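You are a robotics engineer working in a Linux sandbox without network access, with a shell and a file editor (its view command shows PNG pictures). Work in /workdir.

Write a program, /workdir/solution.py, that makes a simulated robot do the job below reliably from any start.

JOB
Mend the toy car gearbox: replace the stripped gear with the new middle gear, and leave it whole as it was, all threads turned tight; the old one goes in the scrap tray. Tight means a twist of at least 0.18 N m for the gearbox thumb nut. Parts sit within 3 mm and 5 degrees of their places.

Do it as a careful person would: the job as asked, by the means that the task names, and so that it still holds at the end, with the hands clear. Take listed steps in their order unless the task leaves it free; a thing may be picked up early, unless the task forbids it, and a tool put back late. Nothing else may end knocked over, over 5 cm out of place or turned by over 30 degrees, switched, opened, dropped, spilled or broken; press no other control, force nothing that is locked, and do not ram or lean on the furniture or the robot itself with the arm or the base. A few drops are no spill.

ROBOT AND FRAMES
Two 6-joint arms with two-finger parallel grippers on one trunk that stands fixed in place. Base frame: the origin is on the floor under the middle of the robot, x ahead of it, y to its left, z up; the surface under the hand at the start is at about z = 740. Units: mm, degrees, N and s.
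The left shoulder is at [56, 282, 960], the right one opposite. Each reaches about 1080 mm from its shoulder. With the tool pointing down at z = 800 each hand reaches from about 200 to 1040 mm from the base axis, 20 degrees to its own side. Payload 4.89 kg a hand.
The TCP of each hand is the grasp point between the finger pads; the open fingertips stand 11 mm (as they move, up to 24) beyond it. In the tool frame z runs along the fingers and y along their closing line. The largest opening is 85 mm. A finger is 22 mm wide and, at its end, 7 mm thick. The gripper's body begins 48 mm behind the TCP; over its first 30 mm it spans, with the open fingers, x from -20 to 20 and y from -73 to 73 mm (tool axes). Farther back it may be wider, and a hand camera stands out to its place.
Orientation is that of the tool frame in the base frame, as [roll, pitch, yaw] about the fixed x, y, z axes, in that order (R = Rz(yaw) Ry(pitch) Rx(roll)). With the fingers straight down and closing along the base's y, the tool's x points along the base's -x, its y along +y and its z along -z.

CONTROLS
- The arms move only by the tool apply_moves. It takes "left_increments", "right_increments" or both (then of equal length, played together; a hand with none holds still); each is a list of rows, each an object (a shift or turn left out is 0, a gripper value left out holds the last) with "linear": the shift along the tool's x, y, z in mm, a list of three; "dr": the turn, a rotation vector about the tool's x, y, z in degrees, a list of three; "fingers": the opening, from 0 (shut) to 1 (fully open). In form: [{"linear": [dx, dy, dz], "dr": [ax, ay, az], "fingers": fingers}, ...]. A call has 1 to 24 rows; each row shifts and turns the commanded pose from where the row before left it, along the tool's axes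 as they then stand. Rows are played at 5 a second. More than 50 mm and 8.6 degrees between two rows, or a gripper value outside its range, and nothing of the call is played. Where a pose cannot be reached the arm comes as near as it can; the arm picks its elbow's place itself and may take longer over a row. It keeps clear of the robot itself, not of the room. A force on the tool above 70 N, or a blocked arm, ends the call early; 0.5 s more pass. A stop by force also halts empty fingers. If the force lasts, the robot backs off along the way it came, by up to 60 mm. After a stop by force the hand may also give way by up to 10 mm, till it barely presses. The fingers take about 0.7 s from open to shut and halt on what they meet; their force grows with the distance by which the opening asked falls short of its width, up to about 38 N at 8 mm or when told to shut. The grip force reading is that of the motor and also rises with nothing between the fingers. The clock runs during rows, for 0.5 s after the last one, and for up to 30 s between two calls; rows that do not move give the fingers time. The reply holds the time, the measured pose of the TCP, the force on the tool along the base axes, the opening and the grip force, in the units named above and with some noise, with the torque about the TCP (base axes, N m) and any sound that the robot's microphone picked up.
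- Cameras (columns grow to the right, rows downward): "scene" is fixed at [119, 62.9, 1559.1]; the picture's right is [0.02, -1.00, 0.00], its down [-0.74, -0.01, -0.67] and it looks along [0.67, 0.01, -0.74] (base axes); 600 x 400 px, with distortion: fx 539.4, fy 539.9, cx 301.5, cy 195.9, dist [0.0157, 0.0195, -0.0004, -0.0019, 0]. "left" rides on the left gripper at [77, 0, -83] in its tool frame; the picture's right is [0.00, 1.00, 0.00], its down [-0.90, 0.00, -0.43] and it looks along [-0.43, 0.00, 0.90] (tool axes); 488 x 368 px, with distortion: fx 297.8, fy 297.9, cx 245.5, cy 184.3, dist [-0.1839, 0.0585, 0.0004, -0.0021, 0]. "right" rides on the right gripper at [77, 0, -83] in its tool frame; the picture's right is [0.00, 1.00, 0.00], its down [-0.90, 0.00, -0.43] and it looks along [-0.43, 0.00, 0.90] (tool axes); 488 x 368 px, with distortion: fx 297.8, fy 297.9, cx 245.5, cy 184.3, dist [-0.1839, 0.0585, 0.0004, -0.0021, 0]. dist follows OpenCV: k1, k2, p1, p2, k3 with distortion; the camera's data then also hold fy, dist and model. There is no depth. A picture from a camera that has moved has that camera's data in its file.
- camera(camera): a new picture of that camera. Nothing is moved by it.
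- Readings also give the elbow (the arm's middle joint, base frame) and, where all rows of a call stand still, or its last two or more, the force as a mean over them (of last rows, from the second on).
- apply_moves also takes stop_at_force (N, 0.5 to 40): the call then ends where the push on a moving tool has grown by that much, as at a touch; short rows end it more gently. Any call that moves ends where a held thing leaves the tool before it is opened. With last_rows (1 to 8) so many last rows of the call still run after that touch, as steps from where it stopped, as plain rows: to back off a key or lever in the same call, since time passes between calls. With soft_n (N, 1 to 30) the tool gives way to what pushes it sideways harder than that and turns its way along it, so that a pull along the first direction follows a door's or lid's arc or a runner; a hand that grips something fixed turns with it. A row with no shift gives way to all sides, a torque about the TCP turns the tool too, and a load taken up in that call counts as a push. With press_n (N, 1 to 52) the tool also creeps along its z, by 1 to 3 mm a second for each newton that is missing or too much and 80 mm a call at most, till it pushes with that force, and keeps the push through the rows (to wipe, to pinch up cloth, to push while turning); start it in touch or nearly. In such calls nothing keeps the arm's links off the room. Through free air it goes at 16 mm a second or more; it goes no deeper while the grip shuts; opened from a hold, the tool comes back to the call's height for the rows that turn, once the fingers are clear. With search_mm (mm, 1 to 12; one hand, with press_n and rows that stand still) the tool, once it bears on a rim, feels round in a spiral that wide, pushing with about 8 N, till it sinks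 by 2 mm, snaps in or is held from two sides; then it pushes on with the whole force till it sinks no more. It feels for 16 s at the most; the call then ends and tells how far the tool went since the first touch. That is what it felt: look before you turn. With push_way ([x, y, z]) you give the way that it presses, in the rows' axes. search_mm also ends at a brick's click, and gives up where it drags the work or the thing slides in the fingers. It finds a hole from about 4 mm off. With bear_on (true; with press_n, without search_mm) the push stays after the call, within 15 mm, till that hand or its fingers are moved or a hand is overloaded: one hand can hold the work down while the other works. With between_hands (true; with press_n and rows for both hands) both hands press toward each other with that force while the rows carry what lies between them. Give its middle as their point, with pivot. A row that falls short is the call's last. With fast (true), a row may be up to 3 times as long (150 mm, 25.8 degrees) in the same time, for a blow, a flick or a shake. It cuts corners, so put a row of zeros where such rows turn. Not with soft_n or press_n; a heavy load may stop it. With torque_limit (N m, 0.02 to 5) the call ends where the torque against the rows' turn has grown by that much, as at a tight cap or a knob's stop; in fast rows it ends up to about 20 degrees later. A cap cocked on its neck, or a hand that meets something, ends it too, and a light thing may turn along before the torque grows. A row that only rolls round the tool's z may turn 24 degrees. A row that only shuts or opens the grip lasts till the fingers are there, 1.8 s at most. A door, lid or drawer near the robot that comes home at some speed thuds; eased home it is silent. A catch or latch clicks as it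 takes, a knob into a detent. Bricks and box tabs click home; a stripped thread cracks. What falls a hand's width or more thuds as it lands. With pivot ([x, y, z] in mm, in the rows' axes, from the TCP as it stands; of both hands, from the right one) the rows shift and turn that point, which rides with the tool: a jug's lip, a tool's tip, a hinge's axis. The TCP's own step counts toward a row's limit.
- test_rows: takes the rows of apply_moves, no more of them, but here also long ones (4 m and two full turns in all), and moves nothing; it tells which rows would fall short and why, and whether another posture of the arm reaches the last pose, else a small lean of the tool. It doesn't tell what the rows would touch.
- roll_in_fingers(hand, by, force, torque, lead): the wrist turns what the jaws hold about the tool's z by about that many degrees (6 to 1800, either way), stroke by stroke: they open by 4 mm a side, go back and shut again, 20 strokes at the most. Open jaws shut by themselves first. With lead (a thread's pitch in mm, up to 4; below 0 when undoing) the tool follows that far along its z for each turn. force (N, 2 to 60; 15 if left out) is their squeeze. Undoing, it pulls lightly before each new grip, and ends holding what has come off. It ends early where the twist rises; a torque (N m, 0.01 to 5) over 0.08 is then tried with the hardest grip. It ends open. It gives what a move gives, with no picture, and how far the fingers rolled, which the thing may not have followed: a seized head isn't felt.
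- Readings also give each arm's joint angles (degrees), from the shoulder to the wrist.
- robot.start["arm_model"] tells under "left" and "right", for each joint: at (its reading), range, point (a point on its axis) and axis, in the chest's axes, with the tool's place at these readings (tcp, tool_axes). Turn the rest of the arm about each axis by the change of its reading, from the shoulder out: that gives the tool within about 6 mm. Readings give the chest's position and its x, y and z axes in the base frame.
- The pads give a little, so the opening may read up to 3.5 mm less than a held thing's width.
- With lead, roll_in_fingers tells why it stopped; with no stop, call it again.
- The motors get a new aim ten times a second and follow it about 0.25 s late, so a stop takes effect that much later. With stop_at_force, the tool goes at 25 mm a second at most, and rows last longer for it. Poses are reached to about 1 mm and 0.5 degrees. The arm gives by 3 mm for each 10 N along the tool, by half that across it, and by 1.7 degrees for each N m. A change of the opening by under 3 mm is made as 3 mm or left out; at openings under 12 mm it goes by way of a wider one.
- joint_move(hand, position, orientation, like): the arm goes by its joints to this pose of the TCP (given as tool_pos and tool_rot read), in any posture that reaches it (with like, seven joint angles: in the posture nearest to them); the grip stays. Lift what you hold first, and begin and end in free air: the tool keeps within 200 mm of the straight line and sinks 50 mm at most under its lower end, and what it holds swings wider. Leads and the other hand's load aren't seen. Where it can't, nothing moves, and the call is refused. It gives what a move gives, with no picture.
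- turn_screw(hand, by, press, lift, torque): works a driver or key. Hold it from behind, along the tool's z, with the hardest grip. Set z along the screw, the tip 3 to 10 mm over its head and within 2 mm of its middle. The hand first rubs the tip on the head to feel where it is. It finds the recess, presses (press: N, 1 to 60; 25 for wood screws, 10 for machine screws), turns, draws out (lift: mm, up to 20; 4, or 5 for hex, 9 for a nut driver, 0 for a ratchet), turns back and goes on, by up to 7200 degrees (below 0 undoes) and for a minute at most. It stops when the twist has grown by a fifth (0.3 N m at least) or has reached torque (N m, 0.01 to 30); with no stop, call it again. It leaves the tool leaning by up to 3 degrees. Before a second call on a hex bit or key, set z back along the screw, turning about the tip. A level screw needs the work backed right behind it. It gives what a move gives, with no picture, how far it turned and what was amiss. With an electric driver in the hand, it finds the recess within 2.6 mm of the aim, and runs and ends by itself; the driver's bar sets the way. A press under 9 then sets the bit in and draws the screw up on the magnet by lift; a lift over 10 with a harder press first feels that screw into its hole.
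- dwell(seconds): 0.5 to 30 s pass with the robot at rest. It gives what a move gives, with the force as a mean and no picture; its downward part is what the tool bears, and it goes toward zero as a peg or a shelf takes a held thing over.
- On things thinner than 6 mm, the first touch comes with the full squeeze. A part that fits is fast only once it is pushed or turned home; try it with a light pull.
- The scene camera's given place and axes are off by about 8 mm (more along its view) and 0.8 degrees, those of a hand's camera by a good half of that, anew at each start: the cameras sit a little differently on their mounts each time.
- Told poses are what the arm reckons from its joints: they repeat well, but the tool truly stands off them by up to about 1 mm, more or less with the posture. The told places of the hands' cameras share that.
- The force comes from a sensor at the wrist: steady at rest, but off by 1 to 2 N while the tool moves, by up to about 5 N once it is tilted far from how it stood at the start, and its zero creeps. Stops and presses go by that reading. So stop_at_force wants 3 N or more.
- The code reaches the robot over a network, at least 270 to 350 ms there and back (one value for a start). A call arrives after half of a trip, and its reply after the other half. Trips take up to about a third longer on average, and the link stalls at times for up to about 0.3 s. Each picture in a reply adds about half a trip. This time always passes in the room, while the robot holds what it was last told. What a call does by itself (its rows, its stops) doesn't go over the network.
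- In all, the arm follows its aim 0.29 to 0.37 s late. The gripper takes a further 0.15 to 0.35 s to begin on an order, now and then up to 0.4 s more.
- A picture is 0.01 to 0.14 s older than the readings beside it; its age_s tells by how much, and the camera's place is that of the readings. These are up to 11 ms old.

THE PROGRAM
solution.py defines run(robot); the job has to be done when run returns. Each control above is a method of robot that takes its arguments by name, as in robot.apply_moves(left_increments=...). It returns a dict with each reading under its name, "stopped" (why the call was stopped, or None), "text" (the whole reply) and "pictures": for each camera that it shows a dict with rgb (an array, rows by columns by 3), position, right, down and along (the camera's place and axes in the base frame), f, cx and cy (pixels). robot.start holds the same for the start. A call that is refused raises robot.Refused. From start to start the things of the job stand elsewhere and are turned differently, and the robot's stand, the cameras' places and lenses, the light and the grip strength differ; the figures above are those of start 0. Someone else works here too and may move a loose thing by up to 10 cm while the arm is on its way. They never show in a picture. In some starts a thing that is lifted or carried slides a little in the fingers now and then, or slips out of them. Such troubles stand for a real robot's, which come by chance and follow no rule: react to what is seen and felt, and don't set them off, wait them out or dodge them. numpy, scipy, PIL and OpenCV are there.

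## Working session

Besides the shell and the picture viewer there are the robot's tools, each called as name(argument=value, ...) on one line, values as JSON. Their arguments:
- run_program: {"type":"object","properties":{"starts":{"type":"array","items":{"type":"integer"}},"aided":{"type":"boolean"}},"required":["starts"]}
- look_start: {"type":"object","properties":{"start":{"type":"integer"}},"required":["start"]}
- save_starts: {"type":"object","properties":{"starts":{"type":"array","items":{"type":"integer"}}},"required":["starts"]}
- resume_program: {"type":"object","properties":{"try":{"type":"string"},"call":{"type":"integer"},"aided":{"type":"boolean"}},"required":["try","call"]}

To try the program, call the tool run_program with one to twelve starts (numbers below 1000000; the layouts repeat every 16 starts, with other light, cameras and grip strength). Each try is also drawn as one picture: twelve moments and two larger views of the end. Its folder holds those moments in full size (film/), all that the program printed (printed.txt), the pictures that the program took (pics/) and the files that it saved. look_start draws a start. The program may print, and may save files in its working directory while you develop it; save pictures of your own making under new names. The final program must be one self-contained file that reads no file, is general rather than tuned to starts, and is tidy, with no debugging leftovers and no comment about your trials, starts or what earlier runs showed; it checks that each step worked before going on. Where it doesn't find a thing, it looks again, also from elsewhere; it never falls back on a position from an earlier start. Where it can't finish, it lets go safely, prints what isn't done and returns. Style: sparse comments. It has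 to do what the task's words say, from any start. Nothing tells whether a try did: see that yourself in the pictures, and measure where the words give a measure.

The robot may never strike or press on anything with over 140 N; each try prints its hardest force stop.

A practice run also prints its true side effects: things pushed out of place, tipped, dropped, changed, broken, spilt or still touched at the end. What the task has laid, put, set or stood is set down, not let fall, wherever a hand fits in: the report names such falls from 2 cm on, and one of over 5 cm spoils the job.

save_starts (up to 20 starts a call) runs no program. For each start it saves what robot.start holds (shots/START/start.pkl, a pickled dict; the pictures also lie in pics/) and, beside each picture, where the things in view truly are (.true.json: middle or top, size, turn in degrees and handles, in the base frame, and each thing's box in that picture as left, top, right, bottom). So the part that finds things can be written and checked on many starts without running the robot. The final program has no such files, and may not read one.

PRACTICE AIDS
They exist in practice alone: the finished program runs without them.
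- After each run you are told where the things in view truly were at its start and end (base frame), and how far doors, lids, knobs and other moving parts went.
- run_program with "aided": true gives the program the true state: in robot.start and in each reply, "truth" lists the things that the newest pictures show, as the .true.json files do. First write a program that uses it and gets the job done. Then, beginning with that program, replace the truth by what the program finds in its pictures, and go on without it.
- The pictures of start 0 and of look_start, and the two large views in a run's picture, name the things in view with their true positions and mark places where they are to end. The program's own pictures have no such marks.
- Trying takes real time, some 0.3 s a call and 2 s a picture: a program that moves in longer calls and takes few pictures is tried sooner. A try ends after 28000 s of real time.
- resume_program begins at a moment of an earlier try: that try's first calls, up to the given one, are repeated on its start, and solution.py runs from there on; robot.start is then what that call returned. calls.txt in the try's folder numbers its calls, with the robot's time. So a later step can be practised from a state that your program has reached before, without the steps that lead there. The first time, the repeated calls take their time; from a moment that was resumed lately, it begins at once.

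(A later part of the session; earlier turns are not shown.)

```bash
cd /workdir && wc -l src/*.py && cat dev/build.sh && cat src/g_job.py
```

```text
   98 src/a_head.py
  196 src/b_hand.py
   82 src/c_view.py
  127 src/d_models.py
  170 src/e_fit.py
  125 src/f_bench.py
  662 src/g_job.py
   44 src/y_hooks.py
   52 src/z_debug.py
 1556 total
#!/bin/bash
# build.sh final | build.sh [inject probability] [seed]
cd /workdir/src
if [ "$1" = final ]; then cat [a-x]_*.py > ../solution.py; else cat [a-z]_*.py | sed "s/@INJECT@/${1:-0}/; s/@SEED@/${2:-0}/; s/@PART@/${3:-}/" > ../solution.py; fi
cd ..; python3 -c "import solution" && wc -l solution.py


# ---------------------------------------------------------------- the job

HIGH = 1150.0
SURVEYS = [[(480, 330, 90), (430, 90, 180), (730, 110, 90)], [(620, 300, 180), (600, 0, 135), (760, 300, 45)]]
CLEARANCE = 13.0
PITCH = 1.0
THREAD = 2160.0  # a nut's turn between its seat and the end of its stud
TIGHT = 0.27  # N m: well over the twist asked for, as it eases off after each step


class Job:
    def __init__(self, robot):
        self.hands = [Hand(robot, name) for name in ('left', 'right')]
        self.views = [View(hand, robot.start['pictures'][hand.name]) for hand in self.hands]
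        outline, disc = oblong(178, 104, 4), circle(30)
        pegs = [(circle(6, stud), 53) for stud in STUDS] + [(circle(5, DRIVE_PIN), 52), (circle(5, MIDDLE_PIN), 42)]
        gear = dict(blocks=[(disc, 8), (circle(12), 20)], handle=(0, 0, 34), width=23, opening=36, turns=range(18, 360, 36))
        self.box = Part('gearbox', CLOSED_BOX, [(outline, 12), (disc + FIRST_PIN, 32), *pegs])
        self.tray = Part('scrap tray', TRAY, [(oblong(105, 130, 10), 22)])
        self.new = Part('new gear', NEW_GEAR, seat=at(MIDDLE_PIN, 18), **gear)
        self.old = Part('stripped gear', OLD_GEAR, seat=at(MIDDLE_PIN, 18), seated=True, **gear)
        self.drive = Part('drive gear', DRIVE_GEAR, [(disc, 8), (circle(11), 32)], (0, 0, 39), 21, 36, range(0, 360, 15),
                          seat=at(DRIVE_PIN, 28), seated=True)
        self.cover = Part('cover', COVER, [(outline, 39), (circle(19, MOTOR), 98)], (*MOTOR, 72), 36.5, 58, range(0, 360, 15),
                          seat=at((0, 0), 6), seated=True)
        self.nuts = [Part('thumb nut', NUT, [(circle(13), 17)], (0, 0, 30), 25.5, 40, range(0, 360, 5),
                          seat=at(stud, 45), seated=True) for stud in STUDS]
        self.loose = [self.cover, self.new, self.old, self.drive, *self.nuts]
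        self.parts = [self.box, self.tray, *self.loose]
        self.bench = self.main = self.home = None
        self.busy = list(self.hands)

    @property
    def assembly(self):
        return [self.box] + [part for part in self.loose if part.seated]

    # ---- moving

    def withdraw(self, hand):
        hand.lean = np.zeros(3)
        clear = hand.within_reach(at(hand.aim, max(hand.aim[2], 900)), STRETCH)
        hand.go((clear, hand.yaw), (hand.within_reach(at(hand.aim, HIGH)), hand.yaw), (at((400, 520 * hand.side), HIGH), 180))
        self.busy = [other for other in self.busy if other is not hand]

    def use(self, hand):
        for other in self.busy:
            if other is not hand:
                self.withdraw(other)
        self.busy = [hand]
        return hand

    def hand_for(self, *points):
        """The main hand if it reaches all the points, else the other if that does, else the one nearer to the first."""
        for hand in sorted(self.hands, key=lambda hand: hand is not self.main):
            if min(map(hand.spare, points)) > 0:
                return hand
        return max(self.hands, key=lambda hand: hand.spare(points[0]))

    def travel(self, hand, goal, yaw, gap=None, leg=None):
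        """Go to goal over everything in the way, a load low; with leg, only so many steps. Tells whether it got there."""
        start = self.use(hand).aim
        first, last = (hand.wrist_yaw(p, hand.wrist(p, a)) for p, a in ((start, hand.yaw), (goal, yaw)))
        n = int(max(apart(start, goal) / 12, abs(last - first) / 7.5)) + 2
        points, yaws = np.linspace(start, goal, n), np.linspace(first, last, n)
        stride = 1 if hand.load or abs(last - first) / n > 2.5 else 3
        gaps = hand.gap if hand.load else np.linspace(0, max(gap or 0, hand.gap), 4)
        need = ndimage.maximum_filter1d(self.bench.lowest(hand, zip(points, yaws), gaps) + CLEARANCE, 2 * stride + 1)
        if hand.load:
            run = apart(points, start)
            points[:, 2] = np.maximum(start[2] - run, goal[2] - run[::-1])
        z = np.maximum(points[:, 2], np.minimum(np.maximum.accumulate(need), np.maximum.accumulate(need[::-1])[::-1]))
        stops = [(hand.within_reach(at(point, height), STRETCH), a) for point, height, a in zip(points, z, yaws)]
        stops = stops[:-1:stride] + stops[-1:]
        if hand.go(*stops[:leg], step=15 if hand.load else 40, gap=gap):
            raise Setback(f'the {hand.name} arm was stopped on its way')
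        return leg is None or len(stops) <= leg

    def best_yaw(self, hand, point, yaws, gap, without=(), liked=None):
        """Of the yaws, one that the wrist allows and that leaves room at point, near the liked (yaw, period)."""
        yaws = np.array([yaw for yaw in yaws if abs(hand.wrist(point, yaw)) < WRIST_RANGE - 10])
        room, ample = (np.minimum(point[2] - self.bench.lowest(hand, [(point, yaw) for yaw in yaws], wide, without), 4)
                       for wide in (gap, min(gap + 14, FULL_GAP)))
        effort = abs(hand.wrist(point, yaws) - hand.wrist(hand.aim, hand.yaw)) / 400
        if liked:
            effort = effort + abs(wrap(yaws - liked[0], liked[1])) / 15
        return yaws[np.argmax(3 * room + ample - effort)]

    # ---- seeing

    def seat_of(self, part):
        return self.box.pose @ Pose(part.seat + UP * PITCH * np.clip(part.undone, 0, THREAD) / 360, np.eye(3))

    def found(self, part, pose):
        part.pose, part.astray = pose, False
        if part is self.box:
            for seated in self.assembly[1:]:
                seated.pose = self.seat_of(seated)

    def survey(self):
        wanted = [(self.box, FAR_BOX, np.arange(0, 360, 5)), (self.new, FAR_GEAR, [0]), (self.tray, TRAY, np.arange(0, 180, 5))]
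        middle, span = np.array([650.0, 0]), (420, 480)
        for stands, enough in zip(SURVEYS, (0.55, 0.42)):
            for hand in self.hands:
                self.use(hand).go((hand.within_reach(at(hand.aim, HIGH)), hand.yaw))
                for x, y, yaw in stands:
                    hand.go((hand.within_reach(at((x, y * hand.side), HIGH)), yaw * hand.side))
                    self.views.append(hand.look())
            seen = {part: search(self.views, model, middle, span, 4, yaws) for part, model, yaws in wanted}
            missing = [part.name for part, (_, score) in seen.items() if score < enough]
            if not missing:
                break
        else:
            raise Trouble(f'found no {" and no ".join(missing)}')
        for part, (pose, _) in seen.items():
            self.found(part, pose)
        leaflet, score = search(self.views, LEAFLET, middle, span, 6, np.arange(0, 360, 2))
        leaflet = leaflet if score > 0.28 else None
        self.bench = Bench(self.views, self.parts, leaflet)
        for hand in self.hands:
            hand.limits = self.bench.reach_limits(hand)
        self.main = max(self.hands, key=lambda hand: min(hand.spare(part.pose.place(part.handle)) for part in self.assembly[1:]))
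        self.bench = Bench(self.views + self.calibrate(self.main), self.parts, leaflet)
        self.box.model, self.home = COVERED_BOX, self.box.pose

    def views_round(self, hand, middle, yaws, heights):
        """Pictures of a place from several sides."""
        views = []
        wrists = sorted(np.clip(hand.wrist(middle, yaws), -WRIST_RANGE, WRIST_RANGE))
        for wrist, z in zip(wrists[::-1] if hand.wrist(hand.aim, hand.yaw) > 0 else wrists, heights):
            self.travel(hand, hand.within_reach(at(middle, z)), hand.wrist_yaw(middle, wrist), FULL_GAP)
            views.append(hand.look())
        return views

    def calibrate(self, hand):
        """Learn how the hand's camera sits, from four sides of the gearbox."""
        for rise in (0, 0, 60):
            was, model = self.box.pose, self.box.model
            views = self.views_round(hand, was.origin, was.yaw + np.arange(0, 360, 90), rise + np.array([870, 930] * 2))
            pose, score = search(views, model, was.origin, 130, 2, np.arange(0, 360, 3))
            if score > 0.3 and apart(pose.origin, was.origin) < 40:
                fitted, share = fit(views, model, pose, reaches=(16, 10, 6, 3, 2), mount=(5, 5, 5, 0.6, 0.6, 0.6))
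                if share > 0.45:
                    self.found(self.box, fitted)
                    hand.calibrated = True
                    return views
                hand.mount = np.zeros(6)
            if score > 0.3:
                self.found(self.box, pose)
        raise Trouble(f'could not calibrate the {hand.name} camera')

    def guesses(self, views, part, span, heights=(TABLE,)):
        """The best match of the part's patches near where it was."""
        turn = min(span, 90) if part.model.edges[0].shade in ('dark', 'grey') else 0
        yaws, places = part.pose.yaw + steps(turn, 3), self.bench.places_for(part)
        return max((search(views, part.model, part.pose.origin, span, 2, yaws, z, places) for z in heights), key=lambda hit: hit[1])

    def spot(self, views, part, span=12, enough=0.36):
        """Tells whether the part lies level on the table near where it was, and notes exactly where."""
        starts = self.guesses(views, part, span)[0], Pose.flat(part.pose.origin, part.pose.yaw)
        pose, share = max((refine(views, part.model, start) for start in starts), key=lambda hit: hit[1])
        if share > enough:
            self.found(part, pose)
        return share > enough

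    def look_about(self, hand, part):
        """Find a part that is not where it was. If it does not lie level on the table, it stays astray."""
        hand.lean, part.astray = np.zeros(3), True
        if not hand.calibrated:
            self.calibrate(hand)
        for z, span in ((900, 130), (900, 130), (1020, 300), (900, 130), (1120, 450), (900, 130)):
            was = part.pose.origin
            views = self.views_round(hand, was, hand.wrist_yaw(was, np.array([-120, 0, 120]) + z % 100), [z] * 3)
            if self.spot(views, part, span, 0.55 if part.width else 0.36):
                return
            pose, score = self.guesses(views, part, span, TABLE + np.arange(0, 55, 9) if part.width else (TABLE,))
            if score > 0.3:
                part.pose = pose
                if score > 0.48 and part.width and z < 1000 and apart(pose.origin, was) < 35:
                    fallen = fallen_nut(views, pose.origin, score) if part.model is NUT else None
                    part.pose = fallen or tumble(views, part.model, pose)[0]
                    return
        raise Trouble(f'lost sight of the {part.name}')

    def look_down(self, hand, part):
        point, yaw = hand.within_reach(at(part.pose.origin, TABLE + 135)), part.pose.yaw
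        self.travel(hand, point, self.best_yaw(hand, point, yaw + np.arange(0, 360, 45), FULL_GAP, liked=(yaw, part.model.period)), FULL_GAP)
        return hand.look()

    def inspect(self, hand, part):
        """Find the gearbox or the tray again."""
        for _ in range(3):
            view = self.look_down(hand, part)
            if self.spot([view], part):
                break
            self.look_about(hand, part)
        return view

    def look_past_load(self, hand):
        """A picture with the load masked out. Measures how far the load has slid down, and the cover also tipped."""
        view, part = hand.look(), hand.load
        tips = part is self.cover
        pads = view.tool @ Pose(UP * (3 if tips else 18), np.eye(3))
        slides = spread(z=np.arange(-2, 46), pitch=steps(12, 1.5), yaw=steps(3, 1.5)) if tips else spread(z=np.arange(-2, 6))
        pose = best(contrast, [view], part.model, view.tool @ part.first_grip, slides, pads)[0]
        freedom = 0.5, 0.5, 1, 0.2, 1 if tips else 0.2, 2 if part.model.period else 0
        pose = fit([view], part.model, pose, freedom, pads, (3, 2, 2))[0]
        part.grip = view.tool.inverse() @ pose
        view.hide(pose.place(part.corners), 4)
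        return view

    # ---- taking and putting

    def hover(self, hand, part):
        """Bring the open fingers over the part's handle, along its axis. Returns their turn against the part."""
        if not hand.calibrated:
            self.calibrate(hand)
        handle, lean = part.pose.place(part.handle), lean_of(part.pose.axes)
        if hand.spare(handle) < -STRETCH:
            raise Setback(f'the {part.name} is out of reach')
        hand.lean = lean * min(1, 30 / max(part.pose.tilt, 1))
        liked = (part.pose.yaw, 360) if part is self.cover else (part.pose.yaw, 180) if part.seated else part.liked
        gap = part.opening + 12 * part.astray
        yaw = self.best_yaw(hand, handle, part.pose.yaw + np.array(part.turns), gap, self.assembly if part.seated else [part], liked)
        self.travel(hand, handle + part.pose.axes[:, 2] * HOVER, yaw, gap)
        return yaw

    def take_hold(self, hand, part, slack=2.8):
        """Find the part, come down round it and shut the fingers."""
        target = self.box if part.seated else part
        for _ in range(4):
            yaw = self.hover(hand, part)
            if part.astray or self.spot([hand.look()], target):
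                break
            self.look_about(hand, target)
            if part.astray:
                raise Setback(f'the {part.name} does not lie level')
        turn = min(part.turns, key=lambda turn: abs(wrap(part.pose.yaw + turn - yaw)))
        handle, axis = part.pose.place(part.handle), part.pose.axes[:, 2]
        hand.go((handle + axis * min((hand.aim - handle) @ axis, HOVER), part.pose.yaw + turn), step=15, still=2)
        hand.idle_force = hand.force
        if not hand.feel(handle + 14 * axis - hand.aim, step=5):
            hand.steer(part.grip_at(turn), Pose(part.pose.origin + 14 * axis, part.pose.axes))
            hand.feel(-(18 if part.astray else 14) * axis, step=3)
        if (hand.pose.origin - handle) @ axis < (9 if part.astray else 3.5):
            hand.fingers(0)
            if abs(hand.gap - part.width) < slack:
                return
        self.lose_hold(hand, part)

    def lose_hold(self, hand, part):
        hand.release(part.opening + 8)
        part.liked = hand.yaw + 60, 180
        screwed = [nut for nut in self.nuts if nut.seated and nut.undone < THREAD - 360]
        if not (part in screwed or part is self.cover and screwed):
            part.seated, part.astray = False, True
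        raise Setback(f'the fingers did not get hold of the {part.name}')

    def lift(self, hand, part):
        part.grip = part.first_grip = part.held_by(hand)
        part.seated, hand.load = False, part
        if part is self.cover:
< truncated lines 280-364 >
...hich the hand can turn on the spot."""
        wrists = steps(WRIST_RANGE, 6)
        stops = [(hand.aim, hand.wrist_yaw(hand.aim, wrist)) for wrist in wrists]
        arcs, count = ndimage.label(hand.aim[2] - self.bench.lowest(hand, stops, 36, self.assembly) > 8)
        if not count:
            raise Trouble('no room to turn the thumb nut')
        free = wrists[arcs == arcs[np.argmin(abs(wrists - hand.wrist(hand.aim, hand.yaw)) + 1e3 * (arcs == 0))]]
        return free[0], free[-1]

    def regrip(self, hand, nut, wrist, push):
        """Open, swing the wrist to that angle, shut on the nut and press down. Returns the twist while open."""
        shift = hand.aim_axes.T @ (self.seat_of(nut).place(nut.handle) - hand.aim)
        hand.play([{'linear': (shift * UP).tolist()}, {'fingers': 34 / FULL_GAP}, {'linear': (shift * (1 - UP)).tolist()},
                   *roll_rows(hand.wrist(hand.aim, hand.yaw) - wrist), {}, {}])
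        hand.idle_force, twist = hand.force, hand.twist
        hand.play([{'fingers': 0}, {'linear': [0, 0, float(push * GIVE[2])]}, {}, {}])
        if abs(hand.gap - nut.width) > 2.8:
            self.lose_hold(hand, nut)
        return twist

    def unscrew(self, hand, nut):
        """Undo the nut in long strokes of the wrist; ends holding it over its stud."""
        low, high = self.free_arc(hand)
        while nut.undone < THREAD + 1500:
            if nut.undone >= THREAD:
                hand.shift(UP * 4, step=2, still=3)
                if hand.push > -1.6:
                    nut.pose = Pose.flat(hand.pose.origin, 0, hand.pose.origin[2] - nut.handle[2])
                    return
                hand.shift(-UP * 4, step=2)
            turn = high - low
            self.regrip(hand, nut, low, -turn / 360 * PITCH / GIVE[2] / 2 if nut.undone else 13)
            if not nut.undone:
                # Pressed down, the gearbox does not turn with the nut while that is tight.
                hand.play(roll_rows(-48, 6) + [{'linear': [0, 0, float(-14 * GIVE[2])]}])
                turn -= 48
            hand.play(roll_rows(-turn))
            nut.undone += high - low
        raise Trouble('the thumb nut does not come off')

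    def run_down(self, hand, nut):
        """Turn the nut down its stud till it meets the cover."""
        low, high = self.free_arc(hand)
        while nut.undone > -1200:
            self.regrip(hand, nut, high, 5)
            quick = np.clip(nut.undone - 100, 0, high - low)
            for turn, step in ((quick, 24), (high - low - quick, 5)):
                before = hand.wrist(hand.aim, hand.yaw)
                stopped = turn and hand.play(roll_rows(turn, step), torque_limit=0.12 if step > 5 else 0.09)
                nut.undone -= before - hand.wrist(hand.aim, hand.yaw)
                if stopped:
                    return
        nut.undone = THREAD
        self.lose_hold(hand, nut)

    def tighten(self, hand, nut):
        """Press the gearbox to the table through the nut, and turn in small steps till the twist is there."""
        low, high = self.free_arc(hand)
        for push in (15, 18, 21):
            zero = self.regrip(hand, nut, min(high, max(hand.wrist(hand.aim, hand.yaw), low + 80)), push)
            for _ in range(8):
                hand.play(roll_rows(8, 4))
                if hand.twist - zero >= TIGHT:
                    hand.play([{}, {}, {'linear': [0, 0, -2]}])
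                    hand.release(nut.opening)
                    return
        raise Setback('the thumb nut does not get tight')

    # ---- steps

    def remove(self, part):
        if part.seated:
            hand = self.hand_for(part.pose.place(part.handle))
            self.take_hold(hand, part)
            if part.model is NUT:
                self.unscrew(hand, part)
            self.lift(hand, part)
            self.set_aside(hand)

    def scrapped(self):
        x, y, z = self.tray.pose.inverse().place(self.old.pose.origin)
        return abs(x) < 28 and abs(y) < 40 and z < 12 and self.old.pose.tilt < 20

    def scrap(self):
        if self.scrapped():
            return
        hand = self.fetch(self.old, self.tray.pose.origin)
        point = hand.within_reach(at(self.tray.pose.origin, TABLE + 40), STRETCH)
        self.travel(hand, point + UP * 40, self.best_yaw(hand, point, range(0, 360, 15), self.old.opening, [self.tray]))
        self.spot([self.look_past_load(hand)], self.tray, 110)
        target = Pose.flat(self.tray.pose.origin, (hand.pose @ self.old.grip).yaw, TABLE + 4)
        self.bring(hand, target, 0)
        if self.touch_down(hand, target) > 12:
            hand.shift(UP * 15)
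            raise Setback('the stripped gear does not go into the tray')
        self.let_go(hand)
        view = self.inspect(hand, self.tray)
        self.old.pose, score = self.guesses([view], self.old, 30, (TABLE + 4,))
        if score < 0.4 or not self.scrapped():
            self.old.astray = True
            raise Setback('the stripped gear is not in the tray')

    def aligned_seat(self, hand, part):
        """The part's seat, turned in any way that looks the same and suits the hand."""
        seat = self.seat_of(part)
        if part is self.cover:
            return seat
        turns = np.arange(0, 360, TOOTH if part.model.period else 15)
        if part is self.new:
            turns = turns[abs(wrap(turns, 36)) < 6]
        offset = (hand.pose @ part.grip).yaw - hand.pose.yaw
        yaw = self.best_yaw(hand, seat.place(part.handle), seat.yaw + turns - offset, part.opening, self.assembly,
                            (seat.yaw, 180) if part.model.period else None)
        return Pose.flat(seat.origin, yaw + offset, seat.origin[2])

    def put_in(self, part):
        """Bring the part to its seat in the gearbox. Returns the hand, which still holds it."""
        hand = self.fetch(part, self.seat_of(part).place(part.handle))
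        for offset in ((0, 0), (0, 0), *circle(1.2, n=4)):
            self.bring(hand, self.aligned_seat(hand, part), 0)
            view = self.look_past_load(hand)
            if (hand.pose @ part.grip).tilt > 4.5 or part.grip.origin[2] > part.first_grip.origin[2] + 8:
                raise Setback(f'the {part.name} has slid in the fingers')
            if part is not self.cover:
                self.spot([view], self.box)
            target = self.aligned_seat(hand, part)
            target.origin[:2] += offset
            hand.steer(part.grip, target)
            above = self.touch_down(hand, target)
            if -4 < above < 2.8:
                return hand
            hand.go((at(hand.aim, view.tool.origin[2]), hand.yaw), step=6)
            if above < 0:
                break
        raise Setback(f'the {part.name} does not go into its place')

    def install(self, part):
        hand = self.put_in(part)
        self.let_go(hand)
        yaw, part.pose = part.pose.yaw, self.seat_of(part)
        if part is self.cover:
            seat = self.box.pose
            pose, share = fit([self.look_down(hand, self.box)], COVERED_BOX, seat, (20, 20, 10, 10, 10, 20), reaches=(8, 5, 3, 2))
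        else:
            view, seat = self.inspect(hand, self.box), self.seat_of(part)
            pose, share = refine([view], part.model, Pose.flat(seat.origin, yaw, seat.origin[2]))
        if share < 0.36 or apart(pose.origin, seat.origin) > 4 or abs(pose.origin - seat.origin)[2] > 2.5 or pose.tilt > 2.5:
            part.astray = True
            raise Setback(f'the {part.name} does not sit in its place')
        part.seated = True
        if part is self.cover:
            self.box.model = COVERED_BOX

    def screw_on(self, nut):
        if nut.seated:
            hand = self.hand_for(nut.pose.origin)
            self.take_hold(hand, nut)
        else:
            hand = self.put_in(nut)
            # Let go before it has caught its thread, the nut can jolt the gearbox aside.
            hand.shift(-UP * 3.5, step=1.2, still=3)
            hand.unload()
            nut.seated, nut.undone = True, THREAD
        self.run_down(hand, nut)
        if nut.undone > 360:
            raise Setback('the thumb nut binds before its seat')
        self.tighten(hand, nut)
        nut.undone = 0.0
        self.inspect(hand, self.box)

    def put_back(self):
        """Turning the nuts makes the gearbox creep; slide it back by its motor."""
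        for _ in range(2):
            crept = apart(self.box.pose.place(self.box.corners), self.home.place(self.box.corners)).max()
            if not 2.5 < crept < 45:
                return
            hand = self.hand_for(self.cover.pose.place(self.cover.handle))
            self.take_hold(hand, self.cover)
            hand.steer(self.cover.held_by(hand), self.home)
            hand.release(self.cover.opening)
            self.found(self.box, self.home)
            self.inspect(hand, self.box)

    # ---- setbacks

    def aim_clear(self, nut):
        """Aim off the middle of a nut that lies against something, and close the fingers along that."""
        probes = at(circle(20), 0)
        room = self.bench.room([nut])[cells_of(nut.pose.place(NUT_MIDDLE) + probes)]
        if room.min() < 8 < room.max():
            away = bearing(room @ probes)
            nut.pose, nut.liked, nut.astray = Pose(nut.pose.origin + at(7 * way(away), 0), nut.pose.axes), (away, 180), True

    def can_lean(self, hand, nut, place, yaw, lean):
        """Whether the hand can come down to the table there, leaning that far toward its camera."""
        point = at(place, TABLE + 22)
        hand.lean = leaning(yaw, lean)
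        lowest = self.bench.lowest(hand, [(point, yaw)], FULL_GAP, [nut])[0]
        hand.lean = np.zeros(3)
        return lowest < point[2] and abs(hand.wrist(point, yaw)) < WRIST_RANGE - 20 and hand.spare(point) > 0

    def place_to_lean(self, hand, nut, lean):
        """The nearest open place, and a yaw, with room to lean also a little way off."""
        places = CELLS[::6, ::6][self.bench.room([nut])[::6, ::6] > 30]
        for place in sorted(places[hand.spare(places) > 40], key=lambda place: apart(place, nut.pose.origin)):
            for yaw in hand.wrist_yaw(place, np.array([-90, 90, -65, 65, -115, 115])):
                if all(self.can_lean(hand, nut, near, yaw, lean) for near in circle(12, place, 4)):
                    return at(place, TABLE + 55), yaw
        raise Trouble('no room to set the thumb nut upright')

    def tip_over(self, nut):
        """Tip a nut from its top onto its side, or from there onto its foot. With no room for that, move it."""
        middle, axis = nut.pose.place(NUT_MIDDLE), nut.pose.axes[:, 2]
        hand = self.hand_for(middle)
        heading = bearing(axis) if axis[2] > -0.5 else hand.wrist_yaw(middle, 90)
        # The hand cannot lean by a right angle, so it already leans toward the nut's top as it takes it.
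        tips = self.can_lean(hand, nut, middle, heading, 20)
        point, yaw = self.place_to_lean(hand, nut, -57 if tips else 20)
        nut.pose = Pose(middle, turned(UP * heading) @ turned([0, 20 * tips, 0])) @ Pose(-NUT_MIDDLE, np.eye(3))
        nut.liked = heading, 360 if tips else 180
        if not tips:
            self.aim_clear(nut)
        self.take_hold(hand, nut, slack=10)
        turn = wrap(hand.yaw - heading)
        self.lift(hand, nut)
        self.travel(hand, point, yaw + turn)
        if tips and abs(turn) < 20:
            hand.lean = leaning(yaw, -57)
            hand.go((point, yaw + turn))
        hand.feel(-UP * 38)
        self.let_go(hand)

    def recover(self, part):
        """Find a part that has got away, and handle it till it lies level on the open table, unless it can stay."""
        is_nut = part.model is NUT
        if self.cover.seated:
            self.inspect(self.main, self.box)
        for _ in range(8 if is_nut else 2):
            self.look_about(self.hand_for(part.pose.origin), part)
            crowded = self.bench.room([part])[cells_of(part.pose.place(at(part.footprint, 0)))].min() < 10
            if is_nut and self.cover.seated and apart(part.pose.origin, self.seat_of(part).origin) < 4:
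                part.seated, part.undone = True, THREAD
            if part.seated or not (part.astray or crowded) or part is self.old and self.scrapped():
                break
            if part.pose.tilt > 80:
                self.tip_over(part)
                continue
            if is_nut:
                self.aim_clear(part)
            hand = self.hand_for(part.pose.place(part.handle))
            self.take_hold(hand, part)
            self.lift(hand, part)
            self.set_aside(hand)
        part.astray = False

    def tidy(self):
        """After a setback: empty the hands, see to what has fallen and find the gearbox again."""
        self.free_hands()
        for part in self.loose:
            if part.astray:
                self.recover(part)
        self.inspect(self.main, self.box)

    def free_hands(self):
        for hand in self.busy:
            if hand.load:
                self.set_aside(hand)
            elif hand.aim[2] < 870:
                hand.release(max(hand.gap, 40))
            hand.lean = np.zeros(3)

    def give_up(self):
        """Empty the hands; with no better place, lower the load where it is."""
        try:
            self.free_hands()
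        except (Trouble, Setback):
            for hand in self.busy:
                if hand.load:
                    self.touch_down(hand, Pose.flat(hand.aim, 0))
                    self.let_go(hand)

    def persist(self, step, *args):
        """Do a step, and again after each setback."""
        for attempt in range(12):
            try:
                if attempt:
                    self.tidy()
                return step(*args)
            except Setback as setback:
                print(f'{setback}; trying again')
        raise Trouble('too many setbacks')


def run(robot):
    job = Job(robot)
    plan = [('find the parts', job.survey),
            *((f'take off the {part.name}', job.persist, job.remove, part) for part in (*job.nuts, job.cover, job.drive)),
            ('put the stripped gear in the scrap tray', job.persist, job.scrap),
            *((f'fit the {part.name}', job.persist, job.install, part) for part in (job.new, job.drive, job.cover)),
            *(('screw the thumb nut tight', job.persist, job.screw_on, nut) for nut in job.nuts),
            ('slide the gearbox back to where it stood', job.persist, job.put_back)]
    try:
        while plan:
            _, step, *args = plan[0]
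            step(*args)
            plan.pop(0)
    except (Trouble, Setback, robot.Refused) as trouble:
        print(f'Stopped: {trouble}. Not done: {"; ".join(name for name, *_ in plan)}.')
        try:
            job.give_up()
        except (Setback, robot.Refused) as trouble:
            print(f'Could not set the load down: {trouble}.')
    for hand in job.busy:
        if not hand.load:
            job.withdraw(hand)
```

```bash
cd /workdir && sed -n 275,368p src/g_job.py
```

```text
    def bring(self, hand, target, above):
        """Carry the load till it hangs that far above the target pose, or higher if things are in the way."""
        part = hand.load
        for _ in range(60):
            # The cover can slide far down and stay in the fingers, so it goes in short legs with a look before each.
            if part is self.cover:
                self.look_past_load(hand)
            yaw = target.yaw + hand.yaw - (Pose(hand.aim, hand.aim_axes) @ part.grip).yaw
            offset = hand.pose_at(target.place(part.handle), yaw).axes @ part.grip.origin
            if self.travel(hand, target.origin - offset + UP * above, yaw, leg=3 if part is self.cover else None):
                return
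        raise Setback(f'the {part.name} cannot be brought there')

    def touch_down(self, hand, target):
        """Lower the load onto the target pose. Returns how far above it the load came to rest."""
        def above():
            return (hand.pose @ hand.load.grip).origin[2] - target.origin[2]
        hand.feel(-UP * (above() + 5))
        return above()

    def free_spot(self, hands, part, near, yaws):
        """A pose on the bare table, near that point, where the hands can put the part and take it again."""
        room = self.bench.room([part])
        if part.model is NUT and self.cover.seated:
            kept = self.free_spot(hands, self.cover, self.box.pose.origin, self.box.pose.yaw + steps(90, 15))
            room = np.minimum(room, ndimage.distance_transform_edt(~covered(kept, self.cover.blocks[0][0])) * CELL)
        places = CELLS[::2, ::2][room[::2, ::2] > 20]
        lanes = np.vstack([np.linspace(self.box.pose.origin, other.pose.origin, 12) for other in (self.new, self.tray)])
        off_lane = ndimage.distance_transform_edt(~np.any([apart(CELLS, point) < 10 for point in lanes], 0)) * CELL
        options = []
        for yaw in yaws:
            axes = turned(UP * yaw)[:2, :2]
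            under = cells_of(places[:, None] + part.footprint @ axes.T)
            margin, lane = room[under].min(1), off_lane[under].min(1)
            spare = np.min([hand.spare(places + axes @ part.handle[:2], 850) for hand in hands], 0)
            cost = (apart(places, near) + abs(yaw - np.median(yaws)) + 5 * np.maximum(38 - margin, 0)
                    + 1.5 * np.maximum(35 - lane, 0) + 2 * np.maximum(40 - spare, 0) + 1e6 * ((margin < 15) | (spare < 0)))
            options += [(cost[k], Pose.flat(places[k], yaw)) for k in np.argsort(cost)[:60:4] if cost[k] < 1e6]
        for _, pose in sorted(options, key=lambda option: option[0]):
            tool = pose @ (part.grip or part.grip_at(0)).inverse()
            if (abs(hands[0].wrist(tool.origin, tool.yaw)) < WRIST_RANGE - 10
                    and self.bench.lowest(hands[0], [(tool.origin, tool.yaw)], part.opening, [part])[0] < tool.origin[2] + 25):
                return pose
        raise Trouble(f'no room on the table for the {part.name}')

    def set_aside(self, hand, *other_hands):
        """Put the load on the table, where those hands reach it too."""
        part = hand.load
        turns = steps(180, 15) if part is self.cover else steps(90, 45)
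        for attempt in range(3):
            now = hand.pose @ part.grip
            target = self.free_spot([hand, *other_hands], part, now.origin, now.yaw + turns)
            self.bring(hand, target, 14)
            if self.touch_down(hand, target) < 15 or attempt == 2:
                return self.let_go(hand)
            self.bench.bare &= ~covered(target, part.blocks[0][0])
            hand.shift(UP * 15)

    def fetch(self, part, goal):
        """Take the part with a hand that also reaches goal, passing it over the table if need be."""
        handle = part.pose.place(part.handle)
        hand, giver = self.hand_for(goal, handle), self.hand_for(handle)
        if hand.spare(handle) < 0 and giver is not hand:
            self.take_hold(giver, part)
            self.lift(giver, part)
            self.set_aside(giver, hand)
        self.take_hold(hand, part)
        self.lift(hand, part)
        return hand

    # ---- threads

    def free_arc(self, hand):
        """The wrist angles between which the hand can turn on the spot."""
        wrists = steps(WRIST_RANGE, 6)
        stops = [(hand.aim, hand.wrist_yaw(hand.aim, wrist)) for wrist in wrists]
        arcs, count = ndimage.label(hand.aim[2] - self.bench.lowest(hand, stops, 36, self.assembly) > 8)
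        if not count:
            raise Trouble('no room to turn the thumb nut')
        free = wrists[arcs == arcs[np.argmin(abs(wrists - hand.wrist(hand.aim, hand.yaw)) + 1e3 * (arcs == 0))]]
        return free[0], free[-1]

    def regrip(self, hand, nut, wrist, push):
        """Open, swing the wrist to that angle, shut on the nut and press down. Returns the twist while open."""
        shift = hand.aim_axes.T @ (self.seat_of(nut).place(nut.handle) - hand.aim)
        hand.play([{'linear': (shift * UP).tolist()}, {'fingers': 34 / FULL_GAP}, {'linear': (shift * (1 - UP)).tolist()},
                   *roll_rows(hand.wrist(hand.aim, hand.yaw) - wrist), {}, {}])
        hand.idle_force, twist = hand.force, hand.twist
        hand.play([{'fingers': 0}, {'linear': [0, 0, float(push * GIVE[2])]}, {}, {}])
        if abs(hand.gap - nut.width) > 2.8:
            self.lose_hold(hand, nut)
        return twist

    def unscrew(self, hand, nut):
```

```bash
cd /workdir && cat src/a_head.py src/b_hand.py src/c_view.py
```

```text
"""Replace the stripped middle gear of the toy car gearbox. Units: mm, degrees, N."""
from dataclasses import dataclass

import cv2
import numpy as np
from scipy import ndimage
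from scipy.spatial.transform import Rotation

TABLE = 740.0
UP = np.array([0.0, 0.0, 1.0])


class Trouble(Exception):
    """The job cannot go on."""


class Setback(Exception):
    """A step failed and can be tried again."""


def wrap(angle, period=360.0):
    return (angle + period / 2) % period - period / 2


def way(yaw):
    yaw = np.radians(yaw)
    return np.stack([np.cos(yaw), np.sin(yaw)], -1)


def bearing(vector):
    return np.degrees(np.arctan2(vector[..., 1], vector[..., 0]))


def turned(rotvec):
    return Rotation.from_rotvec(rotvec, degrees=True).as_matrix()


def rotvec(axes):
    return Rotation.from_matrix(axes).as_rotvec(degrees=True)


def down(yaw):
    """Axes of a tool that points down, with its camera toward yaw."""
    c, s = way(yaw)
    return np.array([[c, s, 0], [s, -c, 0], [0, 0, -1.0]])


def lean_of(axes):
    """The turn that takes the upright onto the line of these axes' z."""
    z = axes[:, 2] * (1 if axes[2, 2] >= 0 else -1)
    return np.degrees(np.cross(UP, z) / np.sinc(np.arccos(min(z[2], 1)) / np.pi))


def leaning(yaw, angle):
    """The turn that leans the upright toward yaw."""
    return angle * at(way(yaw + 90), 0)


def yaw_of(axes):
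    return bearing(turned(-lean_of(axes)) @ axes[:, 0])


def at(xy, z):
    xy = np.asarray(xy, float)[..., :2]
    return np.concatenate([xy, np.broadcast_to(np.asarray(z, float)[..., None], xy.shape[:-1] + (1,))], -1)


def apart(a, b):
    return np.linalg.norm(np.asarray(a)[..., :2] - np.asarray(b)[..., :2], axis=-1)


@dataclass
class Pose:
    """A frame, or a stack of frames."""
    origin: np.ndarray
    axes: np.ndarray

    @staticmethod
    def flat(xy, yaw, z=TABLE):
        return Pose(at(xy, z), turned(UP * yaw))

    @property
    def yaw(self):
        return yaw_of(self.axes)

    @property
    def tilt(self):
        return np.degrees(np.arccos(np.clip(self.axes[2, 2], -1, 1)))

    def place(self, points):
        return np.asarray(points, float) @ self.axes.swapaxes(-1, -2) + (self.origin[:, None] if self.origin.ndim > 1 else self.origin)

    def inverse(self):
        return Pose(-self.origin @ self.axes, self.axes.T)

    def __matmul__(self, other):
        return Pose(self.place(other.origin), self.axes @ other.axes)



# ---------------------------------------------------------------- arms

UPPER_ARM, FOREARM, WRIST_ASIDE, WRIST_OUT, WRIST_UP, SHOULDER_Z = 425.0, 392.0, 134.0, 100.0, 242.0, 960.0
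WRIST_RANGE = 168.0
STRETCH = 45.0  # reach gained by leaning the tool outward
DIRECTIONS = np.arange(-120, 121, 2.0)
FULL_GAP = 85.0
HOVER = 42.0
GIVE = np.array([0.15, 0.15, 0.3])  # mm per N


class Hand:
    """One arm, pointing down. Rows add to the commanded pose, so that pose is tracked here."""

    def __init__(self, robot, name):
        self.robot, self.name, self.reply = robot, name, robot.start
        self.side = 1 if name == 'left' else -1
        self.base = np.array(robot.start['arm_model'][name]['point'][0][:2], float)
        self.aim, self.aim_axes = self.pose.origin, self.pose.axes
        self.lean = np.zeros(3)
        self.limits = np.full(len(DIRECTIONS), 1000.0)  # reach in each direction that keeps the elbow off tall things
        self.mount = np.zeros(6)  # how the camera sits off its told place
        self.calibrated = False
        self.load = None
        self.idle_force = np.zeros(3)

    def read(self, key):
        return np.array(self.reply[f'{self.name}_{key}'], float)

    @property
    def pose(self):
        return Pose(self.read('tool_pos'), Rotation.from_euler('xyz', self.read('tool_rot'), degrees=True).as_matrix())

    @property
    def yaw(self):
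        return yaw_of(self.aim_axes)

    @property
    def gap(self):
        return float(self.read('finger_gap'))

    @property
    def force(self):
        return self.read('mean force' if f'{self.name}_mean force' in self.reply else 'wrist_force')

    @property
    def push(self):
        """How hard the tool presses down; negative while it pulls up."""
        return self.force[2] - self.idle_force[2]

    @property
    def twist(self):
        return self.read('ft_torque')[2]

    def heading(self, point):
        """Direction of the arm's plane when the tool is at point."""
        d = np.asarray(point)[..., :2] - self.base
        return bearing(d) + self.side * np.degrees(np.arcsin(np.minimum(WRIST_ASIDE / np.linalg.norm(d, axis=-1), 1)))

    def wrist(self, point, yaw):
        return wrap(yaw - 180 - self.heading(point))

    def wrist_yaw(self, point, wrist):
        return self.heading(point) + 180 + wrist

    def radius(self, point):
        """How far from its base the arm holds the tool upright, at the point's height and in its direction."""
        out = np.sqrt((UPPER_ARM + FOREARM - 8) ** 2 - (point[..., 2] + WRIST_UP - SHOULDER_Z) ** 2)
        direction = bearing(point[..., :2] - self.base)
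        return np.minimum(np.hypot(out + WRIST_OUT, WRIST_ASIDE), np.interp(direction, DIRECTIONS, self.limits))

    def spare(self, point, z=830.0):
        """Reach to spare at point; negative where it is too far or too near."""
        r = apart(point, self.base)
        return np.minimum(self.radius(at(point, z)) - r, r - 300)

    def within_reach(self, point, stretch=0.0):
        d = point[:2] - self.base
        return at(self.base + d * min(1, (self.radius(point) + stretch) / np.linalg.norm(d)), point[2])

    def lean_at(self, point):
        """The tool's lean at point: the one asked for, and outward where the arm is too short."""
        under_wrist = at(point + turned(self.lean) @ UP * WRIST_UP, point[2])
        short = max(apart(under_wrist, self.base) - self.radius(under_wrist) - 3, 0)
        return self.lean - leaning(self.heading(point), np.degrees(short / WRIST_UP))

    def pose_at(self, point, yaw):
        return Pose(point, turned(self.lean_at(point)) @ down(yaw))

    def underside(self, tool):
        """Points along the bottom of the upper arm, and of the forearm and wrist, for this pose of the tool."""
        bend = tool.place([0, 0, -WRIST_UP])
        ahead = at(way(self.heading(bend)), 0)
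        inward = self.side * np.cross(ahead, UP)
        shoulder = at(self.base, SHOULDER_Z)
        out, up = (bend - shoulder) @ ahead - WRIST_OUT, bend[2] - SHOULDER_Z
        far = np.hypot(out, up)
        rise = np.arctan2(up, out) + np.arccos(min((UPPER_ARM ** 2 + far ** 2 - FOREARM ** 2) / (2 * UPPER_ARM * far), 1))
        elbow = shoulder + UPPER_ARM * (np.cos(rise) * ahead + np.sin(rise) * UP)
        wrist = shoulder + out * ahead + up * UP
        upper = np.vstack([np.linspace(shoulder, elbow, 24) + 138 * inward, np.linspace(elbow, elbow + 138 * inward, 5)])
        lower = np.vstack([np.linspace(elbow, wrist, 20), np.linspace(wrist, wrist + WRIST_ASIDE * inward, 5)])
        belly = [-UP] + [0.9 * d - 0.55 * UP for d in (ahead, -ahead, inward, -inward)]
        return [np.vstack([axis + radius * d for d in belly]) for axis, radius in ((upper, 88), (lower, 58))]

    def play(self, rows, **options):
        """Play rows in as few calls as possible. Returns why the arm stopped early, if it did."""
        for first in range(0, len(rows), 24):
            chunk = rows[first:first + 24]
            self.reply = self.robot.apply_moves(**{f'{self.name}_increments': chunk}, **options)
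            self.track(chunk)
            if self.load and self.gap < 0.6 * self.load.width:
                part = self.unload()
                part.astray = True
                raise Setback(f'the {part.name} slipped out of the fingers')
            if self.reply['stopped']:
                return self.reply['stopped']
        return None

    def unload(self):
        part, self.load = self.load, None
        pose, part.grip = self.pose @ part.grip, None
        part.pose = Pose.flat(pose.origin, pose.yaw)
        return part

    def track(self, rows):
        position, axes = self.pose.origin - GIVE * (self.force - self.idle_force), self.pose.axes
        path = [(self.aim, self.aim_axes)]
        for row in rows:
            p, r = path[-1]
            shift, turn = np.array(row.get('linear', [0, 0, 0])), np.array(row.get('dr', [0, 0, 0]))
            shares = np.linspace(0, 1, 41)[1:] if self.reply['stopped'] else [1]
            path += [(p + r @ shift * k, r @ turned(turn * k)) for k in shares]
        p, r = path[-1]
        if self.reply['stopped']:
            p, r = min(path, key=lambda q: np.linalg.norm(q[0] - position) + np.linalg.norm(rotvec(q[1].T @ axes)))
        shift, turn = position - p, rotvec(r.T @ axes)
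        self.aim = p + shift * (1 if np.linalg.norm(shift) > 2.5 else 0.2)
        self.aim_axes = r @ turned(turn * (1 if np.linalg.norm(turn) > 2.5 else 0.2))

    def go(self, *stops, step=40.0, gap=None, still=1, **options):
        """Straight lines through stops, each a (point, yaw)."""
        p, r, rows = self.aim, self.aim_axes, []
        first = np.r_[p, self.wrist_yaw(p, self.wrist(p, self.yaw)), lean_of(r)]
        for point, yaw in stops:
            wrist = np.clip(self.wrist(point, yaw), -WRIST_RANGE - 4, WRIST_RANGE + 4)
            last = np.r_[point, self.wrist_yaw(point, wrist), self.lean_at(point)]
            n = int(np.ceil(max(np.linalg.norm((last - first)[:3]) / step, np.linalg.norm((last - first)[3:]) / 8, 1e-3)))
            for stop in np.linspace(first, last, n + 1)[1:]:
                q, axes = stop[:3], turned(stop[4:]) @ down(stop[3])
                rows.append({'linear': (r.T @ (q - p)).tolist(), 'dr': rotvec(r.T @ axes).tolist()})
                p, r = q, axes
            first = last
        if gap is not None:
            rows[0]['fingers'] = gap / FULL_GAP
        return self.play(rows + [{}] * still, **options)

    def shift(self, by, **options):
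        return self.go((self.aim + by, self.yaw), **options)

    def feel(self, by, step=2.0):
        """Shift by that much, or till something is touched. An early stop can be noise, so it has to repeat."""
        goal = self.aim + by
        for _ in range(2):
            stopped = self.go((goal, self.yaw), step=step, still=2, stop_at_force=4)
            if not stopped or np.linalg.norm(goal - self.aim) < 8:
                break
        return stopped

    def steer(self, grip, target):
        """Bring what sits at grip in the tool's frame over the target pose, correcting by the readings."""
        for gain in (1, 1, 0.6):
            now = self.pose @ grip
            turn = wrap(target.yaw - now.yaw)
            if apart(now.origin, target.origin) < 0.35 and abs(turn) < 0.3:
                break
            aim = at(target.origin + turned(UP * turn) @ (self.aim - now.origin), self.aim[2])
            self.go((self.aim + gain * (aim - self.aim), self.yaw + gain * turn), step=10)

    def look(self):
        return View(self, self.robot.camera(camera=self.name)['pictures'][self.name])

    def fingers(self, gap):
        self.play([{'fingers': gap / FULL_GAP}, {}, {}])

    def release(self, gap):
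        self.fingers(gap)
        self.shift(UP * HOVER, step=15)


def roll_rows(angle, step=24.0):
    """Rows that turn the tool clockwise as seen from above."""
    n = int(np.ceil(abs(angle) / step))
    return [{'dr': [0, 0, float(angle / n)]} for _ in range(n)]

# ---------------------------------------------------------------- pictures

WOOD = np.array([195.0, 160.0, 117.0])
SHADES = dict(dark=(-1.5, 0, 1.3), white=(0, 0.3, 0.7), yellow=(0, 1, -1), red=(1, -1, 0), blue=(-0.7, 0, 0.7),
              grey=(-1, 0, 1), khaki=(-2.5, 4, 0))


def finger_links(gap):
    """Points on the edges of the fingers' links, in the tool's frame."""
    tip, inner = 24.5 - 13.5 * (gap / FULL_GAP) ** 2.6, gap / 2
    links = [[(11, inner, tip), (11, inner + 8, tip), (11, inner, tip - 40), (11, inner + 11, tip - 40)],
             [(13, inner, tip - 38), (13, inner + 16, tip - 38), (14, inner, tip - 60), (14, inner + 28, tip - 52)],
             [(15, inner + 10, tip - 48), (15, inner + 26, tip - 48), (15, 70, -58), (15, 10, -60)]]
    return [np.array([(sx * x, side * y, z) for x, y, z in link for sx in (-1, 0, 1)]) for link in links for side in (-1, 1)]


def ramp(value, low, high):
    return np.clip((value - low) / (high - low), 0, 1)


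class View:
    """A hand camera's picture, with its colours balanced on the table's wood and the fingers masked out."""

    def __init__(self, hand, picture):
        self.hand = hand
        u, _, v = np.linalg.svd(np.array([picture['right'], picture['down'], picture['along']], float).T)
        self.told = np.array(picture['position'], float), u @ v
        self.focal = np.array([picture['f'], picture.get('fy', picture['f'])], float)
        self.middle = np.array([picture['cx'], picture['cy']], float)
        self.dist = np.array(picture.get('dist', np.zeros(5)), float)
        self.tool = hand.pose
        rgb = cv2.GaussianBlur(np.asarray(picture['rgb'], np.float32), (0, 0), 0.6) + 4
        self.clear = np.ones(rgb.shape[:2], np.uint8)
        for link in finger_links(hand.gap):
            self.hide(self.tool.place(link), 3 if hand.calibrated else 16)
        r, g, b = np.log(rgb).transpose(2, 0, 1)
        wood = (self.clear > 0) & (abs(r - g - 0.2) < 0.13) & (abs(g - b - 0.32) < 0.13) & (g > 4.3)
        self.rgb = rgb * (WOOD / np.median(rgb[wood], 0)).astype(np.float32) if wood.mean() > 0.03 else rgb
        self.colours = self.classify(self.rgb)
        self.shades = {name: self.rgb @ np.float32(mix) for name, mix in SHADES.items()}

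    def hide(self, corners, margin):
        hull = cv2.convexHull(np.clip(self.project(corners, widest=np.inf), -2000, 2000).round().astype(np.int32))
        cv2.fillConvexPoly(self.clear, hull, 0)
        cv2.polylines(self.clear, [hull], True, 0, 2 * margin)

    @staticmethod
    def classify(rgb):
        r, g, b = np.log(rgb).transpose(2, 0, 1)
        warm, light = r - b, rgb.sum(2) / WOOD.sum()
        plain = ramp(abs(warm), 0.34, 0.2)
        red, yellow = ramp(r - g, 0.4, 0.6), ramp(g - b, 0.5, 0.66) * ramp(r - g, 0.42, 0.3)
        wood = ramp(warm, 0.2, 0.32) * ramp(r - g, 0.02, 0.1) * ramp(light, 0.35, 0.5) * (1 - red) * (1 - yellow)
        colours = dict(red=red, yellow=yellow, wood=wood, plain=plain, blue=ramp(warm, -0.3, -0.5),
                       khaki=ramp(0.47 * (g - b) - (r - g), -0.02, 0.02) * ramp(warm, 0.2, 0.35) * (1 - yellow),
                       white=plain * ramp(light, 0.8, 1.1), paper=plain * ramp(light, 0.6, 0.9),
                       dark=ramp(light, 0.75, 0.55) * ramp(abs(warm), 0.6, 0.4))
        return {name: image.astype(np.float32) for name, image in colours.items()}

    def camera(self, nudge=0.0):
        centre, axes = self.told
        mount = self.hand.mount + nudge
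        return centre + axes @ mount[:3], axes @ turned(mount[3:])

    def project(self, points, nudge=0.0, widest=2.5):
        centre, axes = self.camera(nudge)
        local = (points - centre) @ axes
        x, y = np.moveaxis(local[..., :2] / np.maximum(local[..., 2:], 1.0), -1, 0)
        outside = x * x + y * y > widest
        k1, k2, p1, p2, k3 = self.dist
        r2 = np.minimum(x * x + y * y, 2.5)
        k = 1 + r2 * (k1 + r2 * (k2 + r2 * k3))
        bent = np.stack([x * k + 2 * p1 * x * y + p2 * (r2 + 2 * x * x),
                         y * k + p1 * (r2 + 2 * y * y) + 2 * p2 * x * y], -1)
        return np.where(outside[..., None], -1e4, bent * self.focal + self.middle)

    def sample(self, image, pixels):
        """The image's values at the pixels, and which of them show the scene."""
        where = np.moveaxis(pixels[..., ::-1], -1, 0)
        return ndimage.map_coordinates(image, where, order=1), ndimage.map_coordinates(self.clear, where, order=0) > 0
```

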